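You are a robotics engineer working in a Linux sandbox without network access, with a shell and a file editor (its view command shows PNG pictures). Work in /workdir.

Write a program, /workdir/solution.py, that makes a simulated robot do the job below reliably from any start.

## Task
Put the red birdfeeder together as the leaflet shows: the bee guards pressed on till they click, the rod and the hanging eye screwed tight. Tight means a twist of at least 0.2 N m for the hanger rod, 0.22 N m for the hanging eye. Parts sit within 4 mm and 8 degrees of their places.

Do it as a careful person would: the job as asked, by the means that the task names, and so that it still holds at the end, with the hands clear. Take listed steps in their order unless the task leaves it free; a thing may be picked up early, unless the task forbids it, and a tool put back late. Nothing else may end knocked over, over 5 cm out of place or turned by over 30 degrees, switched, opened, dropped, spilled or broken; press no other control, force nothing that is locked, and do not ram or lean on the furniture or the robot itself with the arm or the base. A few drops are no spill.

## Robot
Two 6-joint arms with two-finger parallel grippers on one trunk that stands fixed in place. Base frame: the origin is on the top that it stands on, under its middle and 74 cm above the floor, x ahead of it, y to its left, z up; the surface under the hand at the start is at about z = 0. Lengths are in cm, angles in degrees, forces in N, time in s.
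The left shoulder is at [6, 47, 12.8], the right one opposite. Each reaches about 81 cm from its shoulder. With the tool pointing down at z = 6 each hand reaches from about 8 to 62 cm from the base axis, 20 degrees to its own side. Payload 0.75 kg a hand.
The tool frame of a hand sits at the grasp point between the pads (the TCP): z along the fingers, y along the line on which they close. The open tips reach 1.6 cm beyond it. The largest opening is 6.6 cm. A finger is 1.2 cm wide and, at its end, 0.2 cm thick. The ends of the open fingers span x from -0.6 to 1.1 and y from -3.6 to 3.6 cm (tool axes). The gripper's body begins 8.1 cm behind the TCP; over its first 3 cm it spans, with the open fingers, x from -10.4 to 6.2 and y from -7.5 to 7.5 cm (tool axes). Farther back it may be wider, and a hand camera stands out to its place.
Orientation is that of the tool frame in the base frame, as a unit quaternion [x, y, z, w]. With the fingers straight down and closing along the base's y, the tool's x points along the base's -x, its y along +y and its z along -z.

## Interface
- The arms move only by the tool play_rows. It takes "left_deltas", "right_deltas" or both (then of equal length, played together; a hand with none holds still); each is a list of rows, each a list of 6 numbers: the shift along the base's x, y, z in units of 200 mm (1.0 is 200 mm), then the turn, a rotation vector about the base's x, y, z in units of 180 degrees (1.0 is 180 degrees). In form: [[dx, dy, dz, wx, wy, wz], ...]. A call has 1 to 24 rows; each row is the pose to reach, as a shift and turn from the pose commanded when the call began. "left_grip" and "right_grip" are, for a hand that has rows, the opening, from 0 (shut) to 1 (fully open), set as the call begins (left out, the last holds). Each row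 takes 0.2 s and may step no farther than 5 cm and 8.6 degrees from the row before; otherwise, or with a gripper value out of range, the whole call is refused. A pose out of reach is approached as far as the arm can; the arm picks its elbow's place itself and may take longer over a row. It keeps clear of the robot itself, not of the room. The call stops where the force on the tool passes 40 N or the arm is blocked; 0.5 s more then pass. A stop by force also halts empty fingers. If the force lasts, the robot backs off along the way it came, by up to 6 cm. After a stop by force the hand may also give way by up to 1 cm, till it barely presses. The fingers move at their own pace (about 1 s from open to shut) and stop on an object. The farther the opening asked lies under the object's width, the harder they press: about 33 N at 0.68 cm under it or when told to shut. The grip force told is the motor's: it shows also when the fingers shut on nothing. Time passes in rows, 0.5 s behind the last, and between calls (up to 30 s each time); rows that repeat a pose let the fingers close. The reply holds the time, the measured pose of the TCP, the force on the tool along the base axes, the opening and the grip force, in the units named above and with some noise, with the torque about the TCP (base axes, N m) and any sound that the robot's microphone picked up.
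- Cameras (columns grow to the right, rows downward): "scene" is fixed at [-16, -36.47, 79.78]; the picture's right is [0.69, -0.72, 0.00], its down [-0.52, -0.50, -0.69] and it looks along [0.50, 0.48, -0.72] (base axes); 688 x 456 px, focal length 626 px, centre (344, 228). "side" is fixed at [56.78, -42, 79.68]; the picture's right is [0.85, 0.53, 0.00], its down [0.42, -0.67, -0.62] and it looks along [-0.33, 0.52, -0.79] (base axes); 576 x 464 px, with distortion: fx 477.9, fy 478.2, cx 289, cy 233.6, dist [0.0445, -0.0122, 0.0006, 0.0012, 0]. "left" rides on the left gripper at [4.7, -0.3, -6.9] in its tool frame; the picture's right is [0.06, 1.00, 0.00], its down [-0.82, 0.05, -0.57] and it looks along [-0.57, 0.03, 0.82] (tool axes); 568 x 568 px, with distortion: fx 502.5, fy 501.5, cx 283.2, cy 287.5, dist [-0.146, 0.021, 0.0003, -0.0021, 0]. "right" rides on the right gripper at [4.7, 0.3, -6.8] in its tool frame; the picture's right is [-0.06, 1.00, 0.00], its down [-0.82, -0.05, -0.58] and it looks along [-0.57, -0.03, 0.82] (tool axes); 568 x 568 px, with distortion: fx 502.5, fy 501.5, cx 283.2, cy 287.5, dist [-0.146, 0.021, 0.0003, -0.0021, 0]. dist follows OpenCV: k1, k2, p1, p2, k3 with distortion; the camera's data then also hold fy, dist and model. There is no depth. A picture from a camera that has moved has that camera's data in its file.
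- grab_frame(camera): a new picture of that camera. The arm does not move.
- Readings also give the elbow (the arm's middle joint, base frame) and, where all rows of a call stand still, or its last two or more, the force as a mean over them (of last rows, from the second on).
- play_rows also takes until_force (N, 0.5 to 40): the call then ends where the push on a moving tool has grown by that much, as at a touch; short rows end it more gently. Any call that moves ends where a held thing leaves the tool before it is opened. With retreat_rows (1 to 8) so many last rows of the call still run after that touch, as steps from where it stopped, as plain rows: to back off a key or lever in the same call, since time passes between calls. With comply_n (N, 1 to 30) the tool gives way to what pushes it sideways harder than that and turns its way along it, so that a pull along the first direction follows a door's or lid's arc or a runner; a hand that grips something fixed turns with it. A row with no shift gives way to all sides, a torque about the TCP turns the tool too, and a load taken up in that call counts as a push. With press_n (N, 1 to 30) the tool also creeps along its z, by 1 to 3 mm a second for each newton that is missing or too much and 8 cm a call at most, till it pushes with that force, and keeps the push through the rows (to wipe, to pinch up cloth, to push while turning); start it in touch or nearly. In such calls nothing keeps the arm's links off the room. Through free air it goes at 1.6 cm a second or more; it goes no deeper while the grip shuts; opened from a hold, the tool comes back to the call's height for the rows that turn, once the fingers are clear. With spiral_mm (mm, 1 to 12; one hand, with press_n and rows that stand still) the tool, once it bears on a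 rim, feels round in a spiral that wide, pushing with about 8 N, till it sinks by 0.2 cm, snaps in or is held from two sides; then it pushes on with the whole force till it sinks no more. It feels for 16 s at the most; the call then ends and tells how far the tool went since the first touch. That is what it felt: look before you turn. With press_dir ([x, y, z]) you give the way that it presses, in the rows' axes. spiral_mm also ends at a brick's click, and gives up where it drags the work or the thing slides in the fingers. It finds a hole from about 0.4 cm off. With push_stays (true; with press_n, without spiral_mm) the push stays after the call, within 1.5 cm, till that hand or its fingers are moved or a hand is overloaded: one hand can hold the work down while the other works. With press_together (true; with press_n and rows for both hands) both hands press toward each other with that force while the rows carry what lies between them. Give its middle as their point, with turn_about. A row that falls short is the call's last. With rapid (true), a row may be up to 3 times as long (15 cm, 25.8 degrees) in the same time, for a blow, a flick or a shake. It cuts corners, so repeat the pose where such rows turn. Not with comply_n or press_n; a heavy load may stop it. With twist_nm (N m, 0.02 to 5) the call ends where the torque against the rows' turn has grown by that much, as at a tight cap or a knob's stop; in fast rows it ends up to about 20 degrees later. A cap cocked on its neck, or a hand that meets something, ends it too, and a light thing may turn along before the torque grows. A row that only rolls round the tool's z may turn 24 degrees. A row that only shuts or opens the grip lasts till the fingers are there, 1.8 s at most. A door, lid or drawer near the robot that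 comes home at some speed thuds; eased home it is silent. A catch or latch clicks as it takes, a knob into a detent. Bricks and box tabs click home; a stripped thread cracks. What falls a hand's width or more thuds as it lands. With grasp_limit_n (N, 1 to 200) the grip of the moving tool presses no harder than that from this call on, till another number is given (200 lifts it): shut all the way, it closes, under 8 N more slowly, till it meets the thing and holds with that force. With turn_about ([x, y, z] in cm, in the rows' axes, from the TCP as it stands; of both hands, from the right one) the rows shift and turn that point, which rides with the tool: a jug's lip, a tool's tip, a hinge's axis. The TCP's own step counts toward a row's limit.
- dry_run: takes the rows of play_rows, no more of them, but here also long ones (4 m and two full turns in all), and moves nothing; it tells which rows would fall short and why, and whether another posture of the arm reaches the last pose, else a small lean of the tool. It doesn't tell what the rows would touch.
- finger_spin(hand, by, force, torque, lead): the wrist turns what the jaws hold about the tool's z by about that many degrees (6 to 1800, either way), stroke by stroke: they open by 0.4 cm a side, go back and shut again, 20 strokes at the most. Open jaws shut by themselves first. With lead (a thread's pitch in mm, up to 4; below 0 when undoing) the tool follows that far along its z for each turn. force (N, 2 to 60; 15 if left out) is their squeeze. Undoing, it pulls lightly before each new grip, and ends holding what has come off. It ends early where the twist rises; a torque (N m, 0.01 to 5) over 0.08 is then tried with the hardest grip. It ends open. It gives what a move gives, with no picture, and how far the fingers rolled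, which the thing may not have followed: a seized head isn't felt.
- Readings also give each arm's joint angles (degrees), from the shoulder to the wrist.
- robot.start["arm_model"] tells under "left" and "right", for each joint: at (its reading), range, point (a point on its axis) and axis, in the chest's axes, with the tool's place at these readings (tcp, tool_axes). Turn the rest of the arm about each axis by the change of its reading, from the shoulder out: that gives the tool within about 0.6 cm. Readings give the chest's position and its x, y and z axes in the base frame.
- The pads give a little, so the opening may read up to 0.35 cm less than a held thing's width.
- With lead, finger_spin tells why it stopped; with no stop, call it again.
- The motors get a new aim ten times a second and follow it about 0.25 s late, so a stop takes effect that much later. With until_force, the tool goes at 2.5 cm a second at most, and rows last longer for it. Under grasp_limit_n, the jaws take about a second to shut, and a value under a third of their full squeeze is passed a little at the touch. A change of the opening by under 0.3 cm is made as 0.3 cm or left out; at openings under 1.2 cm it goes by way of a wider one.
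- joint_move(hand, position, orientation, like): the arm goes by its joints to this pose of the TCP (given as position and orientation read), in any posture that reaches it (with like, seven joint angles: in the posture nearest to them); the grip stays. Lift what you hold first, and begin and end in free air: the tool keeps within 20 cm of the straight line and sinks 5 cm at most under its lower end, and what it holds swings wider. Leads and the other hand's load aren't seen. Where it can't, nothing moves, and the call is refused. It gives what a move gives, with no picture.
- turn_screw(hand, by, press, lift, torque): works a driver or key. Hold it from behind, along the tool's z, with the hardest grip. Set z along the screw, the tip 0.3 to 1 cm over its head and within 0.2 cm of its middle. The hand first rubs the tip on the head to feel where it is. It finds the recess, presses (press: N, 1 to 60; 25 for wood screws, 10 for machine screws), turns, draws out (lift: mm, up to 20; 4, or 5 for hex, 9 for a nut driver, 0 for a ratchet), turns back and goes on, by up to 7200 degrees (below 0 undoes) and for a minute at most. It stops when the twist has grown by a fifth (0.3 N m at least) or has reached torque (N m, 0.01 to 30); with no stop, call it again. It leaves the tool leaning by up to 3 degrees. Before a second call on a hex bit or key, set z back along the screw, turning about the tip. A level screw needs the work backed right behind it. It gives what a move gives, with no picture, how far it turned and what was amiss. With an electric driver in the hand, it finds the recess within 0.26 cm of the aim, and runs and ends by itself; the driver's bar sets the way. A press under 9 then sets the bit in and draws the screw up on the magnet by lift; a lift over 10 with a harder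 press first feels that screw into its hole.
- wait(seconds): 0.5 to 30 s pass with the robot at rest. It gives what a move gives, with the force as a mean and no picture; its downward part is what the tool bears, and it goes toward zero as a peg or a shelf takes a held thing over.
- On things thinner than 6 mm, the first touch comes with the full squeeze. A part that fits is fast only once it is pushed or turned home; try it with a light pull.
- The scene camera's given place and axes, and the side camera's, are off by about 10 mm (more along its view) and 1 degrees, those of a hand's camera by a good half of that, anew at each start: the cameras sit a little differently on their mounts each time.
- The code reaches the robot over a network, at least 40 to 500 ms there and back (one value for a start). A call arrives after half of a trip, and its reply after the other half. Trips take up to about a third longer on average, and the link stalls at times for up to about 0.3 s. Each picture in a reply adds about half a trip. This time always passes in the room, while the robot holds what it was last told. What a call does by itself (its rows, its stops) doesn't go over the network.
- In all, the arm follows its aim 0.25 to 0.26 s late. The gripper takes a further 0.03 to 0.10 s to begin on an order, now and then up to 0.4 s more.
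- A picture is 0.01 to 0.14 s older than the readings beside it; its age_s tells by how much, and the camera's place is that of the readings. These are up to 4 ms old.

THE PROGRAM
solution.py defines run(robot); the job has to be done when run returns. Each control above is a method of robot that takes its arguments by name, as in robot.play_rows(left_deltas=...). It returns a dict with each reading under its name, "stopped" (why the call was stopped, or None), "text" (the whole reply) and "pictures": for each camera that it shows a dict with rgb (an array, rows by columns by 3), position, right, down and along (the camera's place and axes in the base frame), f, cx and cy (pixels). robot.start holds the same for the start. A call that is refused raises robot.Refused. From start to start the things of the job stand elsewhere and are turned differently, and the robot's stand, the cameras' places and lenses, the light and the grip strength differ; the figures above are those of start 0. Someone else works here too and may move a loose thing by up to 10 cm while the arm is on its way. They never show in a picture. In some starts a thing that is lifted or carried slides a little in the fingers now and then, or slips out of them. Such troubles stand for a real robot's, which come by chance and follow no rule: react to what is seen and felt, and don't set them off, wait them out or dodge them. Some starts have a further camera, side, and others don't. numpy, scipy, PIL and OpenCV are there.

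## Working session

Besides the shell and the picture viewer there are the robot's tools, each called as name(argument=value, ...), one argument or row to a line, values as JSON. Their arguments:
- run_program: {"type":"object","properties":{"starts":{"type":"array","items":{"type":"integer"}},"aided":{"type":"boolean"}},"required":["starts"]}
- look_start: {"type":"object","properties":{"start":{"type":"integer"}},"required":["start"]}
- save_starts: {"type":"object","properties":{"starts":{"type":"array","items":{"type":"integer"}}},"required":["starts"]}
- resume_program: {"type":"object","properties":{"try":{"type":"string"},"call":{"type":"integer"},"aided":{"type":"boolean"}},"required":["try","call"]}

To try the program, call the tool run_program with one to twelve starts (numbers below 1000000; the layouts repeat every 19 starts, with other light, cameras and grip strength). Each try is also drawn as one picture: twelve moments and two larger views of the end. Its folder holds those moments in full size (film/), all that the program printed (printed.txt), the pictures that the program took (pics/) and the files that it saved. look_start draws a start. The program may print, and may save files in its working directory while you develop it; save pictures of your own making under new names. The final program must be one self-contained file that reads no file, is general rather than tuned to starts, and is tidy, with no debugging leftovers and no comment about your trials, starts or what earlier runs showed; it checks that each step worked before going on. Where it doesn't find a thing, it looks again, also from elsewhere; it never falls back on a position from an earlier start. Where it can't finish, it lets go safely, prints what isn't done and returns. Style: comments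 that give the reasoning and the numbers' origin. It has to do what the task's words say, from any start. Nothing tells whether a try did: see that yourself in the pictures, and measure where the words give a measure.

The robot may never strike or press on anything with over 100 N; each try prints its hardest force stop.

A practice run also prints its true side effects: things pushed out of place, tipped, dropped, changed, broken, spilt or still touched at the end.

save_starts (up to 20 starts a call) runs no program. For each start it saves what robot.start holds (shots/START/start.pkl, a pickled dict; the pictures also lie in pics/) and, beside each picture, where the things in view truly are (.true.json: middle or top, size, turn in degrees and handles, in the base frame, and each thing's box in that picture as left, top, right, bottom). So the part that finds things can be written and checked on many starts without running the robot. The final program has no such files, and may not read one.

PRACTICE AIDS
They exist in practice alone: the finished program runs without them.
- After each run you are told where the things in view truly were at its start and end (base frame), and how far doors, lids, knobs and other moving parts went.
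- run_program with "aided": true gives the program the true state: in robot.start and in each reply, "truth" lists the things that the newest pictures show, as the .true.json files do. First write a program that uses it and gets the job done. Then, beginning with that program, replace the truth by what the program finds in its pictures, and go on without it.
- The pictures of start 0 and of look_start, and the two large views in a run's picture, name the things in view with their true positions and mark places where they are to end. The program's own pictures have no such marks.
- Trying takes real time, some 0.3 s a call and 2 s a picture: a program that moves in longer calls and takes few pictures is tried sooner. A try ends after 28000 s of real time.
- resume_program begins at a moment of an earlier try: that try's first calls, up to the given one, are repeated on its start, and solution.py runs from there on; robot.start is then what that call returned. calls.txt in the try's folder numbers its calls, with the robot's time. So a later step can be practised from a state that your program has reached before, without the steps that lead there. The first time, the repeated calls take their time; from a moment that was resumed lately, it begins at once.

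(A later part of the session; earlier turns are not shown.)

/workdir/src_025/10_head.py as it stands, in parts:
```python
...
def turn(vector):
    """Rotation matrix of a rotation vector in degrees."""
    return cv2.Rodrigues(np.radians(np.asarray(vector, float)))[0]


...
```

run_program(
  starts=[20,21,23,25,28,29],
  aided=true,
)

```text
start 20: the program ran to its end; ended at 568 s after 331 calls; force stops 0; side effects: none; picture: runs/027_start20/film.png
truly, at the start (base frame, cm): nectar dish middle [41.0, -7.7, 3.4], turned -95.0 degrees; feeder cover middle [22.7, 21.8, 1.5], turned 22.0 degrees; feeder flower middle [30.1, -27.3, 0.7], turned 89.0 degrees; feeder flower middle [42.0, -37.3, 0.7], turned -94.0 degrees; feeder flower middle [29.1, -35.6, 0.7], turned 16.0 degrees; feeder flower middle [26.4, -4.3, 0.7], turned -27.0 degrees; feeder flower middle [20.6, 0.4, 0.7], turned 0.0 degrees; ant moat middle [46.6, 21.0, 1.3], turned -180.0 degrees; bee guard middle [21.7, -35.8, 0.9], turned -17.0 degrees; bee guard middle [5.8, -8.5, 0.9], turned -159.0 degrees; bee guard middle [21.7, -28.2, 0.9], turned -124.0 degrees; bee guard middle [46.0, -31.8, 0.9], turned -87.0 degrees; bee guard middle [39.5, -29.4, 0.9], turned 79.0 degrees; hanger rod middle [34.4, 7.5, 5.5], turned 72.0 degrees; hanging eye middle [51.2, -27.9, 1.2], turned -84.0 degrees; foam sieve middle [24.0, -48.0, 1.4], turned -90.0 degrees
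truly, at the end (base frame, cm): nectar dish middle [41.0, -7.7, 3.4], turned -95.0 degrees; feeder cover middle [22.7, 21.8, 1.5], turned 22.0 degrees; feeder flower middle [30.0, -27.9, 0.7], turned 89.0 degrees; feeder flower middle [29.4, -5.2, 0.7], turned -2.0 degrees; feeder flower middle [29.1, -35.6, 0.7], turned 16.0 degrees; feeder flower middle [25.9, -3.7, 0.7], turned -20.0 degrees; feeder flower middle [20.6, 0.4, 0.7], turned 0.0 degrees; ant moat middle [48.2, 28.2, 1.3], turned 13.0 degrees; bee guard middle [21.7, -35.8, 0.9], turned -17.0 degrees; bee guard middle [30.0, -18.0, 0.9], turned 136.0 degrees; bee guard middle [21.7, -28.2, 0.9], turned -124.0 degrees; bee guard middle [46.0, -31.8, 0.9], turned -87.0 degrees; bee guard middle [39.5, -29.4, 0.9], turned 79.0 degrees; hanger rod middle [39.5, 12.5, 5.5], turned 82.0 degrees; hanging eye middle [51.2, -27.9, 1.2], turned -84.0 degrees; foam sieve middle [24.0, -48.0, 1.4], turned -90.0 degrees

start 21: the program ran to its end; ended at 558 s after 325 calls; force stops 0; side effects: none; picture: runs/027_start21/film.png
truly, at the start (base frame, cm): nectar dish middle [33.9, 16.2, 3.4], turned -91.0 degrees; feeder cover middle [26.8, 39.5, 1.5], turned 95.0 degrees; feeder flower middle [12.1, 11.0, 0.7], turned -159.0 degrees; feeder flower middle [25.2, -10.2, 0.7], turned -69.0 degrees; feeder flower middle [21.0, 1.3, 0.7], turned -84.0 degrees; feeder flower middle [16.6, -10.1, 0.7], turned 29.0 degrees; feeder flower middle [52.3, -2.3, 0.7], turned -8.0 degrees; ant moat middle [39.5, 50.4, 1.3], turned 84.0 degrees; bee guard middle [29.2, -22.4, 0.9], turned -17.0 degrees; bee guard middle [15.7, 5.5, 0.9], turned 27.0 degrees; bee guard middle [20.2, 14.9,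 0.9], turned -82.0 degrees; bee guard middle [31.9, -4.8, 0.9], turned 33.0 degrees; bee guard middle [50.9, 4.2, 0.9], turned -161.0 degrees; hanger rod middle [50.5, 30.4, 5.5], turned 114.0 degrees; hanging eye middle [49.3, 21.4, 1.2], turned -89.0 degrees; foam sieve middle [24.0, -28.0, 1.4], turned -90.0 degrees
truly, at the end (base frame, cm): nectar dish middle [33.9, 16.2, 3.4], turned -91.0 degrees; feeder cover middle [26.8, 39.5, 1.5], turned 95.0 degrees; feeder flower middle [12.5, 10.1, 0.7], turned -160.0 degrees; feeder flower middle [37.6, -7.3, 0.7], turned 125.0 degrees; feeder flower middle [21.0, 1.3, 0.7], turned -84.0 degrees; feeder flower middle [36.3, -13.1, 0.7], turned 16.0 degrees; feeder flower middle [52.3, -2.3, 0.7], turned -8.0 degrees; ant moat middle [41.4, 36.5, 1.3], turned -178.0 degrees; bee guard middle [32.8, 2.3, 0.9], turned 101.0 degrees; bee guard middle [28.5, 0.3, 0.9], turned -167.0 degrees; bee guard middle [20.2, 14.9, 0.9], turned -82.0 degrees; bee guard middle [31.9, -4.8, 0.9], turned 33.0 degrees; bee guard middle [50.9, 4.2, 0.9], turned -161.0 degrees; hanger rod middle [43.3, -1.6, 5.5], turned 80.0 degrees; hanging eye middle [49.3, 21.4, 1.2], turned -89.0 degrees; juicer base middle [34.0, -58.0, 7.6], turned -90.0 degrees

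start 23: the program ran to its end; ended at 573 s after 336 calls; force stops 0; side effects: none; picture: runs/027_start23/film.png
truly, at the start (base frame, cm): nectar dish middle [31.3, 5.5, 3.4], turned -94.0 degrees; feeder cover middle [25.7, 30.6, 1.5], turned 74.0 degrees; feeder flower middle [25.5, -27.9, 0.7], turned -174.0 degrees; feeder flower middle [14.5, -17.7, 0.7], turned 34.0 degrees; feeder flower middle [13.6, -1.8, 0.7], turned 125.0 degrees; feeder flower middle [57.6, -23.4, 0.7], turned -17.0 degrees; feeder flower middle [48.7, -8.6, 0.7], turned -140.0 degrees; ant moat middle [48.3, 35.3, 1.3], turned 144.0 degrees; bee guard middle [33.7, -10.9, 0.9], turned -16.0 degrees; bee guard middle [16.3, -31.8, 0.9], turned 63.0 degrees; bee guard middle [30.7, -16.6, 0.9], turned -124.0 degrees; bee guard middle [33.6, -26.6, 0.9], turned 66.0 degrees; bee guard middle [46.4, -3.4, 0.9], turned -6.0 degrees; hanger rod middle [47.2, 20.8, 5.5], turned 106.0 degrees; hanging eye middle [47.1, 4.1, 1.2], turned -100.0 degrees; birdfeeder leaflet middle [64.2, 10.6, 13.3], turned -88.0 degrees
truly, at the end (base frame, cm): nectar dish middle [31.3, 5.5, 3.4], turned -94.0 degrees; feeder cover middle [25.7, 30.6, 1.5], turned 74.0 degrees; feeder flower middle [25.5, -27.9, 0.7], turned -174.0 degrees; feeder flower middle [13.7, -18.1, 0.7], turned 37.0 degrees; feeder flower middle [13.6, -1.8, 0.7], turned 125.0 degrees; feeder flower middle [53.9, -26.6, 0.7], turned 26.0 degrees; feeder flower middle [48.7, -8.6, 0.7], turned -140.0 degrees; ant moat middle [46.3, 35.3, 1.3], turned 148.0 degrees; bee guard middle [33.7, -10.9, 0.9], turned -16.0 degrees; bee guard middle [16.3, -31.8, 0.9], turned 63.0 degrees; bee guard middle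 [36.0, -18.3, 0.9], turned -139.0 degrees; bee guard middle [33.6, -26.6, 0.9], turned 66.0 degrees; bee guard middle [46.4, -3.4, 0.9], turned -6.0 degrees; hanger rod middle [43.8, 18.2, 5.5], turned 98.0 degrees; hanging eye middle [47.1, 4.1, 1.2], turned -100.0 degrees; juicer hopper middle [51.0, -46.5, 2.1], turned 90.0 degrees

start 25: the program ran to its end; ended at 796 s after 460 calls; force stops 16, the hardest at 48 N; side effects: none; picture: runs/027_start25/film.png
truly, at the start (base frame, cm): nectar dish middle [38.1, -0.2, 3.4], turned 177.0 degrees; feeder cover middle [16.9, 23.0, 1.5], turned -18.0 degrees; feeder flower middle [48.3, -25.3, 0.7], turned 59.0 degrees; feeder flower middle [23.1, -14.6, 0.7], turned -19.0 degrees; feeder flower middle [36.1, -14.9, 0.7], turned 97.0 degrees; feeder flower middle [22.9, -35.3, 0.7], turned 111.0 degrees; feeder flower middle [30.8, -20.8, 0.7], turned -147.0 degrees; ant moat middle [40.1, 22.4, 1.3], turned 128.0 degrees; bee guard middle [22.1, 4.8, 0.9], turned 58.0 degrees; bee guard middle [47.8, -14.6, 0.9], turned 46.0 degrees; bee guard middle [40.8, -28.9, 0.9], turned 60.0 degrees; bee guard middle [6.2, -11.5, 0.9], turned -98.0 degrees; bee guard middle [37.7, -22.4, 0.9], turned -100.0 degrees; hanger rod middle [47.7, 13.7, 5.5], turned 119.0 degrees; hanging eye middle [56.8, -21.7, 1.2], turned 110.0 degrees; birdfeeder leaflet middle [64.8, 4.5, 13.3], turned -86.0 degrees
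truly, at the end (base frame, cm): nectar dish middle [38.1, -0.2, 3.4], turned 177.0 degrees; feeder cover middle [16.9, 23.0, 1.5], turned -18.0 degrees; feeder flower middle [48.3, -25.3, 0.7], turned 59.0 degrees; feeder flower middle [30.5, -11.8, 0.7], turned 22.0 degrees; feeder flower middle [36.1, -14.9, 0.7], turned 97.0 degrees; feeder flower middle [23.7, -34.6, 0.7], turned 138.0 degrees; feeder flower middle [30.8, -20.8, 0.7], turned -147.0 degrees; ant moat middle [34.9, 22.1, 1.3], turned -30.0 degrees; bee guard middle [22.1, 4.8, 0.9], turned 58.0 degrees; bee guard middle [47.8, -14.6, 0.9], turned 46.0 degrees; bee guard middle [40.8, -28.9, 0.9], turned 60.0 degrees; bee guard middle [35.8, -30.2, 0.9], turned -49.0 degrees; bee guard middle [37.7, -22.4, 0.9], turned -100.0 degrees; hanger rod middle [45.8, 16.4, 5.5], turned 129.0 degrees; hanging eye middle [56.8, -21.7, 1.2], turned 110.0 degrees; red round cover middle [34.0, 42.5, 1.9], turned -90.0 degrees

start 28: the program ran to its end; ended at 746 s after 431 calls; force stops 0; side effects: none; picture: runs/027_start28/film.png
truly, at the start (base frame, cm): nectar dish middle [34.0, 7.0, 3.4], turned -90.0 degrees; feeder cover middle [16.2, 30.8, 1.5], turned 164.0 degrees; feeder flower middle [16.8, 6.5, 0.7], turned 49.0 degrees; feeder flower middle [27.0, -12.2, 0.7], turned -169.0 degrees; feeder flower middle [52.5, -14.6, 0.7], turned 15.0 degrees; feeder flower middle [13.2, -8.9, 0.7], turned -110.0 degrees; feeder flower middle [38.6, 21.4, 0.7], turned 136.0 degrees; ant moat middle [36.2, 37.1, 1.3], turned 83.0 degrees; bee guard middle [46.7, -17.2, 0.9], turned -14.0 degrees; bee guard middle [43.8, -24.3, 0.9], turned -12.0 degrees; bee guard middle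 [40.2, -6.4, 0.9], turned 32.0 degrees; bee guard middle [16.1, -15.8, 0.9], turned 105.0 degrees; bee guard middle [49.9, 15.1, 0.9], turned 101.0 degrees; hanger rod middle [45.8, 25.3, 5.5], turned 104.0 degrees; hanging eye middle [9.0, -15.8, 1.2], turned -84.0 degrees; birdfeeder leaflet middle [63.8, 11.1, 13.3], turned -91.0 degrees
truly, at the end (base frame, cm): nectar dish middle [34.0, 7.0, 3.4], turned -90.0 degrees; feeder cover middle [16.1, 30.9, 1.5], turned 164.0 degrees; feeder flower middle [19.9, 12.8, 0.7], turned 51.0 degrees; feeder flower middle [46.2, -10.1, 0.7], turned 108.0 degrees; feeder flower middle [52.5, -14.6, 0.7], turned 15.0 degrees; feeder flower middle [23.2, -3.5, 0.7], turned 114.0 degrees; feeder flower middle [39.6, 22.0, 0.7], turned 104.0 degrees; ant moat middle [31.7, 37.1, 1.3], turned 55.0 degrees; bee guard middle [46.7, -17.2, 0.9], turned -14.0 degrees; bee guard middle [40.8, -7.6, 0.7], turned 117.0 degrees; bee guard middle [16.1, -15.8, 0.9], turned 105.0 degrees; bee guard middle [49.9, 15.1, 0.9], turned 101.0 degrees; hanger rod middle [29.7, 23.7, 5.5], turned -38.0 degrees; hanging eye middle [9.0, -15.8, 1.2], turned -84.0 degrees; juicing bowl middle [39.5, -41.3, 3.1], turned -90.0 degrees; juice beaker middle [24.0, -47.5, 3.5], turned -90.0 degrees

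start 29: the program ran to its end; ended at 530 s after 301 calls; force stops 0; side effects: none; picture: runs/027_start29/film.png
truly, at the start (base frame, cm): nectar dish middle [35.2, 6.5, 3.4], turned -84.0 degrees; feeder cover middle [21.5, 29.8, 1.5], turned -46.0 degrees; feeder flower middle [16.4, -18.4, 0.7], turned 24.0 degrees; feeder flower middle [12.1, -3.1, 0.7], turned 94.0 degrees; feeder flower middle [13.6, 4.2, 0.7], turned -148.0 degrees; feeder flower middle [9.3, -25.4, 0.7], turned -136.0 degrees; feeder flower middle [20.7, -6.5, 0.7], turned 77.0 degrees; ant moat middle [38.0, 30.6, 1.3], turned -105.0 degrees; bee guard middle [31.0, -14.3, 0.9], turned -153.0 degrees; bee guard middle [25.1, -11.2, 0.9], turned -43.0 degrees; bee guard middle [49.0, 12.4, 0.9], turned -111.0 degrees; bee guard middle [45.2, -21.9, 0.9], turned 28.0 degrees; bee guard middle [33.1, -19.8, 0.9], turned -47.0 degrees; hanger rod middle [49.0, 21.9, 5.5], turned 116.0 degrees; hanging eye middle [37.4, -12.8, 1.2], turned -155.0 degrees; foam sieve middle [24.0, -38.0, 1.4], turned -90.0 degrees
truly, at the end (base frame, cm): nectar dish middle [35.2, 6.5, 3.4], turned -84.0 degrees; feeder cover middle [21.5, 29.8, 1.5], turned -46.0 degrees; feeder flower middle [15.8, -18.3, 0.7], turned 84.0 degrees; feeder flower middle [12.1, -3.1, 0.7], turned 94.0 degrees; feeder flower middle [13.6, 4.2, 0.7], turned -148.0 degrees; feeder flower middle [9.3, -25.4, 0.7], turned -136.0 degrees; feeder flower middle [20.7, -6.5, 0.7], turned 77.0 degrees; ant moat middle [37.0, 27.4, 1.3], turned 140.0 degrees; bee guard middle [31.0, -14.3, 0.9], turned -153.0 degrees; bee guard middle [25.1, -11.2, 0.9], turned -43.0 degrees; bee guard middle [49.0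, 12.4, 0.9], turned -111.0 degrees; bee guard middle [47.8, -20.1, 0.9], turned 45.0 degrees; bee guard middle [33.1, -19.8, 0.9], turned -47.0 degrees; hanger rod middle [47.6, 18.7, 5.5], turned 139.0 degrees; hanging eye middle [37.4, -12.8, 1.2], turned -155.0 degrees; foam sieve middle [24.0, -38.0, 1.4], turned -90.0 degrees
```

```bash
cd /workdir; cat > dev/x2sum.sh <<'E'
#!/bin/bash
for d in /workdir/runs/$1_start*; do echo -n "${d##*start}: "; grep "^CASE\|^MADE\|^MENDED\|^PRINT\|^TROUBLE\|^> turn_up\|^CUP\|Error" $d/log.txt | awk '/^CASE/{printf "\n   %s", $0; next} /^MADE/{printf " made@%s", $2; next} /^MENDED/{printf " => %s", $(NF-1); next} /turn_up/{printf " turn@%s", $3; next} /^CUP/{printf " cup%s/%s", $3, $NF; next} {sub("PRINT ",""); sub("Trouble: ",""); printf " {%s}", $0}' | sed 's/CASE //' | cut -c1-${2:-260}; echo; done
E
chmod +x dev/x2sum.sh; dev/x2sum.sh 027
```

```text
20: 
   bee guard lay 37 made@67 turn@74 turn@95 => True
   flower toss 121 made@135 cup0.039/t0 cup0.039/t0 cup0.054/t0 cup0.054/t0 => True
   moat lay 142 made@179 turn@186 {186 a pose is out of reach.} turn@192 => True
   flower toss 213 {TROUBLE a pose is out of reach} made@223 => True
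   rod toss 232 made@247 => True
   flower toss 254 {TROUBLE a pose is out of reach} made@264 => True
   bee guard toss 273 made@286 turn@293 => True
   flower toss 313 {TROUBLE a pose is out of reach} made@322 => True

21: 
   bee guard lay 37 made@70 turn@77 turn@98 => True
   flower toss 118 made@133 cup0.057/t0 cup0.057/t0 => True
   moat lay 140 made@173 turn@180 => True
   flower toss 199 {TROUBLE the right arm was stopped on its way} made@212 => True
   rod toss 221 made@235 => True
   flower toss 243 {TROUBLE the right arm was stopped on its way} made@253 => True
   bee guard toss 262 made@277 cup0.039/t0 cup0.039/t0 turn@285 => True
   flower toss 306 {TROUBLE a pose is out of reach} made@316 => True

23: 
   bee guard lay 47 made@81 turn@88 turn@108 => True
   flower toss 128 {TROUBLE a pose is out of reach} made@139 => True
   moat lay 148 made@182 turn@189 => True
   flower toss 210 {TROUBLE a pose is out of reach} made@222 => True
   rod toss 231 made@246 => True
   flower toss 253 {TROUBLE a pose is out of reach} made@266 => True
   bee guard toss 275 made@291 turn@298 => True
   flower toss 317 {TROUBLE a pose is out of reach} made@327 => True

25: 
   bee guard lay 37 made@69 turn@76 turn@99 => True
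   flower toss 122 {TROUBLE a pose is out of reach} made@132 => True
   moat lay 141 made@173 turn@180 => True
   flower toss 202 {TROUBLE a pose is out of reach} made@214 => True
   rod toss 223 made@239 => True
   flower toss 246 {TROUBLE a pose is out of reach} made@258 => True
   bee guard toss 267 made@282 turn@289 {300 the fingers don't get down to the bee guard.} turn@306 {318 the fingers don't get down to the bee guard.} turn@324 {338 the fingers don't get down to the bee guard.} turn@344 {356 the fingers don't get down to the b
   flower toss 438 made@453 cup0.075/t0 cup0.075/t0 => True

28: 
   bee guard lay 50 made@85 turn@92 turn@114 => True
   flower toss 134 made@148 cup-0.003/t180 cup-0.003/t180 cup0.151/t0 cup0.151/t0 turn@155 cup-0.012/t180 cup-0.012/t180 cup0.097/t0 cup0.097/t0 => True
   moat lay 179 made@210 turn@217 => True
   flower toss 235 {TROUBLE the left arm was stopped on its way} made@246 => True
   rod toss 255 made@269 turn@276 => True
   flower toss 315 made@330 cup-0.004/t180 cup-0.004/t180 cup0.083/t0 cup0.083/t0 turn@337 cup-0.001/t180 cup-0.001/t180 cup0.131/t0 cup0.131/t0 => True
   bee guard toss 360 made@375 cup0.176/t0 cup0.176/t0 => True
   flower toss 410 {TROUBLE a pose is out of reach} made@422 => True

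29:  cup0.052/t0 cup0.052/t0 cup0.073/t0 cup0.073/t0
   bee guard lay 47 made@83 => True
   flower toss 90 {TROUBLE a pose is out of reach} made@100 => True
   moat lay 109 made@141 turn@148 => True
   flower toss 169 {TROUBLE a pose is out of reach} made@180 => True
   rod toss 189 made@204 => True
   flower toss 211 {TROUBLE a pose is out of reach} made@222 => True
   bee guard toss 231 {TROUBLE the bee guard isn't where it was} made@234 turn@241 turn@263 => True
   flower toss 283 {TROUBLE a pose is out of reach} made@292 => True
```

```bash
cd /workdir && ls && wc -l src/*
```

```text
__pycache__
build.sh
dev
pics
runs
shots
solution.py
src
src_020
src_023
src_025
start0
   62 src/10_head.py
  327 src/20_arm.py
   73 src/30_shot.py
  255 src/40_find.py
   81 src/50_calibrate.py
  149 src/60_room.py
  264 src/70_hands.py
  405 src/80_job.py
 1616 total
```

```bash
cd /workdir && cat src/10_head.py src/20_arm.py
```

```text
from dataclasses import dataclass, replace

import cv2
import numpy as np
from scipy.spatial.transform import Rotation

UP = np.array([0.0, 0.0, 1.0])


class Trouble(Exception):
    """A step that didn't work and that the caller may try again."""


def unit(v):
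    return v / np.linalg.norm(v, axis=-1, keepdims=True)


def turn(vector):
    """Rotation matrix of a rotation vector in degrees."""
    return cv2.Rodrigues(np.radians(np.asarray(vector, float)))[0]


def turn_of(matrix):
    """Rotation vector in degrees of a rotation matrix."""
    return Rotation.from_matrix(matrix).as_rotvec(degrees=True)


def heading(degrees):
    return np.array([np.cos(np.radians(degrees)), np.sin(np.radians(degrees)), 0.0])


def bearing(v):
    return float(np.degrees(np.arctan2(v[1], v[0])))


def wrap(degrees, period=360.0):
    return (degrees + period / 2) % period - period / 2


def ramp(value, low, high):
    return np.clip((value - low) / (high - low), 0, 1)


def at_height(p, z):
    return np.array([p[0], p[1], z], float)


def apart(a, b):
    """Distance as seen from above."""
    return float(np.hypot(a[0] - b[0], a[1] - b[1]))


def least(costs):
    """The index of the lowest cost."""
    return np.unravel_index(np.argmin(costs), np.shape(costs))


def tool_axes(yaw, lean=0.0):
    """Fingers down and the camera looking toward yaw; lean swings the tips that way."""
    return turn([0, 0, yaw]) @ turn([0, 180 - lean, 0])


# ------------------------------------------------------------------ the arms

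MOVING = [0, 1, 3, 4, 5, 6]      # the third of the seven readings is no joint here
# Half the angle by which each joint trails its command through friction, in
# degrees, measured by moving to and fro in small steps.
SLACK = np.array([0.27, 0.52, 0.44, 0.12, 0.10, 0.20])
# The degrees by which a joint sags under the arm's weight, for each cm that a degree of it lifts the tool.
SAG = 1.15
# N m for each degree that a joint is commanded beyond its place, measured by pressing.
STIFFNESS = np.array([2.0, 4.3, 4.3, 1.3, 1.6, 1.3])
# The most that is asked between shoulder and wrist, in cm; the straight arm has 60.6.
STRETCH = 59.3
# What the readings don't know of an arm, and how large each error tends to be: the zero of the
# six joints and the tilt of its foot (degrees), the place of its foot (cm), and the place (cm)
# and turn (degrees) of the camera on its mount.
LIKELY = np.array([1.5, 0.5, 0.5, 3, 1.5, 4] + [0.3] * 5 + [0.6] * 6)


def camera_of(picture):
    axes = np.c_[picture["right"], picture["down"], picture["along"]]
    return np.array(picture["position"], float), Rotation.from_matrix(axes).as_matrix()


class Arm:
    """One arm: its kinematics, the errors of its readings, and moves in true coordinates."""

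    def __init__(self, robot, side):
        self.robot, self.side = robot, side
        model, start = robot.start["arm_model"][side], robot.start
        chest = np.array(start["chest position"])
        self.q0 = np.array(model["at"])[MOVING]
        self.limits = np.array(model["range"])[MOVING]
        self.points = np.array(model["point"])[MOVING] + chest
        self.axes = unit(np.array(model["axis"])[MOVING])
        self.tcp0 = np.array(model["tcp"]) + chest
        self.tool0 = Rotation.from_matrix(np.array(model["tool_axes"]).T).as_matrix()
        self.shoulder = self.points[1]
        self.clockwise = np.sign(self.axes[5] @ self.tool0[:, 2])       # the arms count in mirror image
        self.links = np.linalg.norm(np.diff(np.r_[self.points[[1, 2, 4]], [self.tcp0]], axis=0), axis=1)
        self.errors = np.zeros(len(LIKELY))
        self.trail = np.zeros(6)        # where each joint's command lies within its slack
        self.strain = np.zeros(6)       # the share of each command that makes the present push
        # The part in the hand, its foot in the tool frame, and tool axes with which it stands upright.
        self.load = self.held = self.upright = None
        self.clicks = 0
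        self.take(start)
        self.command = self.q.copy()
        c, R = camera_of(start["pictures"][side])
        self.camera = (c - self.read_p) @ self.read_R, self.read_R.T @ R      # in the tool frame, as read

    def take(self, reply):
        """Keep the readings of a reply."""
        side = self.side
        self.read_p = np.array(reply[side + "_position"], float)
        self.read_R = Rotation.from_quat(reply[side + "_orientation"]).as_matrix()
        self.q = np.array(reply[side + "_joint angles"], float)[MOVING]
        self.width = reply[side + "_grip_width"]
        self.force = np.array(reply[side + "_ft_force"], float)
        self.torque = np.array(reply[side + "_ft_torque"], float)
        self.clicks += any(word in reply["text"].partition("heard")[2] for word in ("snap", "click"))

    def chain(self, q):
        """Tool pose, and a point and the direction of each joint's axis, at angles q."""
        R, t, points, axes = np.eye(3), np.zeros(3), [], []
        for point, axis, angle in zip(self.points, self.axes, q - self.q0):
            points.append(R @ point + t)
            axes.append(R @ axis)
            step = turn(axis * angle)
            t, R = t + R @ (point - step @ point), R @ step
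        return R @ self.tcp0 + t, R @ self.tool0, np.array(points), np.array(axes)

    def jacobian(self, q):
        """Tool shift (cm) and turn (degrees) per degree of each joint."""
        p, _, points, axes = self.chain(q)
        return np.vstack([np.radians(np.cross(axes, p - points)).T, axes.T])

    def solve(self, p, R, q):
        """True joint angles near q for a pose, or None where there are none."""
        q = np.array(q, float)
        for _ in range(40):
            p1, R1 = self.chain(q)[:2]
            miss = np.r_[p - p1, turn_of(R @ R1.T)]
            if np.abs(miss).max() < 1e-3:
                return q
            J = self.jacobian(q)
            step = np.linalg.solve(J.T @ J + 1e-5 * np.eye(6), J.T @ miss)
            q += step * min(1.0, 25 / np.abs(step).max())
        return None

    def wrist(self, p, R):
        """From the shoulder to the wrist."""
        return p - self.links[2] * R[..., 2] - self.shoulder

    def awkward(self, p, R):
        """How hard the arm finds these poses, from 0 to about 1; infinite near a joint's limit."""
        wrist, along = self.wrist(p, R), R[..., 2]
        far, across = np.linalg.norm(wrist, axis=-1), unit(np.cross(UP, wrist))
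        dip = np.arccos(np.minimum(far / self.links[:2].sum(), 1))[..., None]
        forearm = np.cos(dip) * unit(wrist) + np.sin(dip) * np.cross(across, unit(wrist))
        hinge = np.cross(forearm, along)
        bend = np.degrees(np.arccos(np.clip((forearm * along).sum(-1), -1, 1)))
        twist = np.degrees(np.arctan2((along * across).sum(-1), (hinge * across).sum(-1)))
        roll = np.degrees(np.arctan2((hinge * R[..., 0]).sum(-1), (hinge * R[..., 1]).sum(-1)))
        fine = (far > 16) & (far < STRETCH) & (bend > 25) & (bend < 118) & (abs(twist) < 110) & (abs(roll) < 155)
        return np.where(fine, (roll / 155) ** 2 + 0.5 * ramp(far, STRETCH - 5, STRETCH), np.inf)

    def within_reach(self, p, R):
        """The pose's place, drawn in toward the shoulder as far as the arm's length asks."""
        wrist = self.wrist(p, R)
        most = np.sqrt((STRETCH + 0.5) ** 2 - wrist[2] ** 2)
        return p - at_height(wrist, 0) * max(1 - most / np.hypot(*wrist[:2]), 0)

    def corrected(self, joints, p, R, errors):
        """Where a pose that was read with the joints' axes at joints lies under these errors."""
        for point, axis, angle in zip(joints[0][::-1], joints[1][::-1], errors[5::-1]):
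            step = turn(axis * angle)
            p, R = point + step @ (p - point), step @ R
        tilt = turn([errors[6], errors[7], 0])
        return self.shoulder + errors[8:11] + tilt @ (p - self.shoulder), tilt @ R

    def pose(self):
        return self.corrected(self.chain(self.q)[2:], self.read_p, self.read_R, self.errors)

    def reckon(self):
        """Make sure of the commanded pose. Rows are relative to it, and a stop moves it untold."""
        p0, R0 = self.chain(self.q)[:2]
        p1, R1 = self.chain(self.command)[:2]
        turned = Rotation.from_matrix(R1 @ R0.T @ self.read_R)
        try:
            self.take(self.robot.joint_move(
                hand=self.side, position=(self.read_p + p1 - p0).tolist(),
                orientation=turned.as_quat().tolist(), like=np.insert(self.q, 2, 0).tolist()))
        except self.robot.Refused:
            pass

    def play(self, commands, opening=None, **options):
        """Command these joint angles in turn, in as few rows as the rows' limits allow."""
        if opening is not None:
            options[self.side + "_grip"] = float(np.clip(opening / 6.6, 0, 1))
        way = [self.command]
        for q in commands:
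            (p0, R0), (p1, R1) = self.chain(way[-1])[:2], self.chain(q)[:2]
            if np.allclose(q[:5], way[-1][:5]):
                size = abs(q[5] - way[-1][5]) / 23.5
            else:
                size = max(np.linalg.norm(p1 - p0) / 4.7, np.linalg.norm(turn_of(R1 @ R0.T)) / 8.3)
            way += list(np.linspace(way[-1], q, int(size) + 2)[1:])
        for first in range(0, len(way) - 1, 24):
            part, lag = np.array(way[first:first + 25]), self.command - self.q
            (p0, R0), *poses = [self.chain(q)[:2] for q in part]
            rows = [np.r_[(p - p0) / 20, turn_of(R @ R0.T) / 180].tolist() for p, R in poses]
            reply = self.robot.play_rows(**{self.side + "_deltas": rows}, **options)
            self.take(reply)
            self.command = part[-1]
            if "out of reach" in reply["text"]:
                # A row that falls short ends the call, and the command stays where the arm could get to.
                self.command, reply["stopped"] = self.q + lag, "out of reach"
            elif reply["stopped"] and "until_force" in options:
                # The command stays on the way, as far along as the tool got.
                fine = np.concatenate([np.linspace(a, b, 30) for a, b in zip(part, part[1:])])
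                self.command = fine[np.linalg.norm(fine - self.q - lag, axis=1).argmin()]
            elif reply["stopped"]:
                # Any other stop makes the measured pose the commanded one, which ends any push.
                self.command, self.strain, self.trail = self.q.copy(), np.zeros(6), np.zeros(6)
            if reply["stopped"]:
                break
        return reply

    def go(self, goals, opening=None, **options):
        """Take the joints through these readings, adding the slack wherever one turns back.

        Close by, the sag stays what it is now; farther off, it is better told from the levers.
        """
        q, trail, commands = self.q, self.trail, []
        sag = self.command - self.strain - self.q - trail * SLACK
        for goal in goals:
            trail = np.clip(trail + (goal - q) / 0.04, -1, 1)
            far = ramp(abs(goal - self.q)[:3].max(), 10, 20)
            commands.append(goal + (1 - far) * sag + far * SAG * self.jacobian(goal)[2] + trail * SLACK)
            q = goal
        self.trail, self.strain = trail, np.zeros(6)
        return self.play(commands, opening, **options)

    def roll(self, p, R):
        """The tool's yaw against the arm's own direction, which is what the last joint has to give."""
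        return wrap(bearing(-R[:, 0]) - bearing(p - self.shoulder))

    def line(self, start, goal, step=4.2):
        """Poses on the straight line to goal, turning the way round that the wrist allows."""
        (p0, R0), (p1, R1) = start, goal
        roll = self.roll(p1, R1) - self.roll(p0, R0)
        spin = (wrap(roll) if abs(roll) > 345 else roll) + wrap(bearing(p1 - self.shoulder) - bearing(p0 - self.shoulder))
        swing = turn_of(turn([0, 0, -spin]) @ R1 @ R0.T)
        n = int(max(np.linalg.norm(p1 - p0) / step, np.hypot(spin, np.linalg.norm(swing)) / 7.5)) + 1
        return [(p0 + (p1 - p0) * s, turn([0, 0, spin * s]) @ turn(swing * s) @ R0)
                for s in np.arange(1, n + 1) / n]

    def follow(self, path, opening=None, **options):
        """Take the true tool through a list of poses."""
        q = here = self.solve(*self.pose(), self.q + self.errors[:6])
        goals = []
        for p, R in path:
            q = self.solve(p, R, q)
            if q is None or (q - self.errors[:6] < self.limits[:, 0]).any() or (q - self.errors[:6] > self.limits[:, 1]).any():
                raise Trouble("a pose is out of reach")
            goals.append(self.q + q - here)
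        return self.go(goals, opening, **options)

    def move(self, p, R=None, step=4.2, opening=None, **options):
        here = self.pose()
        goal = np.asarray(p, float), here[1] if R is None else R
        return self.follow(self.line(here, goal, step), opening, **options)

    def spot(self, point):
        p, R = self.pose()
        return p + R @ point

    def arc(self, spot):
        """The way a point of the tool goes for each cm that the shoulder lets it sink."""
        _, _, points, axes = self.chain(self.q + self.errors[:6])
        way = np.cross(axes[1], spot - points[1])
        return -way / way[2]

    def wrist_step(self, spot, shift):
        """The turn of the two wrist joints that shifts a spot of the tool so far across."""
        _, _, points, axes = self.chain(self.q + self.errors[:6])
        lever = np.radians(np.cross(axes[3:5], spot - points[3:5]))[:, :2].T
        return np.r_[0, 0, 0, np.linalg.solve(lever, shift[:2]), 0]

    def aim(self, target, point, within):
        """Set a point of the tool where sinking will bring it to target.

        Only the wrist moves: its joints stick least, and 3 mm at the tips are under a degree for them.
        """
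        for _ in range(4):
            spot = self.spot(point)
            miss = target - spot - self.arc((spot + target) / 2) * (spot[2] - target[2])
            if np.linalg.norm(miss) < within:
                break
            change = np.clip(0.8 * self.wrist_step(spot, miss), -2, 2)
            self.go([self.q + np.where(abs(change) < 0.06, 0, change)])

    def wiggle(self, target, point):
        """Work a point that bears on a rim round target, so that it drops in. Twisting to and fro
        uses up the friction, which would otherwise drag the light feeder along."""
        spot, commands = self.spot(point), []
        for k in range(1, 17):
            change = self.wrist_step(spot, target - spot + 0.35 * min(k / 8, (16 - k) / 2, 1) * heading(55 * k))
            change[5] = 7 * np.sin(k * np.pi / 2)
            commands.append(self.command + change)
        self.play(commands)

    def nod(self, height, opening=None):
        """Raise or lower the tool by the shoulder alone: one sliding joint gives a clean arc, three give a zigzag."""
        change, n = np.eye(6)[1] * height / self.jacobian(self.q)[2, 1], int(abs(height) / 0.5) + 1
        self.go([self.q + change * k / n for k in range(1, n + 1)], opening)

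    def sink(self, point, z):
        """Take a point of the tool to the height z, or down onto what it meets; gives how far above z it ends.

        The soft arm presses with 9 N for each cm too far, so 1.6 cm at a time need no stop on force.
        """
        for _ in range(3 + int(abs(self.spot(point)[2] - z) / 1.6)):
            depth = min(self.spot(point)[2] - z, 1.6)
            self.nod(-depth)
            if abs(self.spot(point)[2] - z) < 0.27 or self.force[2] > 7 and depth > 0:        # friction reads as up to 3 N
                break
        return self.spot(point)[2] - z

    def above(self, target, point, R, height):
        """The pose from which a point of the tool sinks by height onto target, and ends with the axes R."""
        p = target - R @ point
        raised = turn(unit(np.cross(self.wrist(p, R), UP)) * np.degrees(height / apart(target, self.shoulder)))
        return self.shoulder + raised @ (p - self.shoulder), raised @ R

    def approach(self, target, point, R, within, opening=None):
        """Bring a point of the tool 0.5 cm over target, ready to sink.

        A move alone may land 0.6 cm too low, and 1.4 cm with the arm stretched out.
        """
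        self.move(*self.above(target, point, R, 1.1 + ramp(apart(target, self.shoulder), 38, 60)), step=2.0, opening=opening)
        self.sink(point, target[2] + 0.5)
        self.aim(target, point, within)

    def push(self, force, rows=3, **options):
        """Bear with this force on what the tool rests on, by commanding the soft joints beyond it.

        At rest on something, friction fades from the joints, so their slack is let out too.
        """
        strain = np.degrees(self.jacobian(self.q)[:3]).T @ force / 100 / STIFFNESS
        goal = self.command + strain - self.strain - self.trail * SLACK
        self.strain, self.trail = strain, np.zeros(6)
        return self.play(list(np.linspace(self.command, goal, rows + 1)[1:]) + [goal] * 2, **options)

    def bear(self, force):
        """Push, and make good once or twice what the reading shows to be missing along the push."""
        asked = np.array(force, float)
        for _ in range(3):
            reply = self.push(asked)
            missing = (force + self.force) @ unit(asked)
            if reply["stopped"] or abs(missing) < 2.5:
                break
            asked += missing * unit(asked)
        return reply

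    def ease(self):
        """Stop pushing or leaning, where the tool has got to: command just what bears the arm's weight."""
        self.strain, self.trail = np.zeros(6), np.zeros(6)
        self.play(np.linspace(self.command, self.q + SAG * self.jacobian(self.q)[2], 3)[1:])

    def spin(self, degrees, step=23.0, **options):
        """Turn the last joint alone, clockwise; any push stays."""
        goal = self.command.copy()
        goal[5] += degrees * self.clockwise
        return self.play(np.linspace(self.command, goal, int(abs(degrees) / step) + 2)[1:], **options)

    def spin_left(self):
        """How far the last joint can still turn clockwise, short of its limit of 175 degrees."""
        return 165 - self.q[5] * self.clockwise

    def grip(self, opening, **options):
        return self.play([self.command], opening, **options)

    def look(self):
        return Shot(self, self.robot.grab_frame(camera=self.side)["pictures"][self.side])
```

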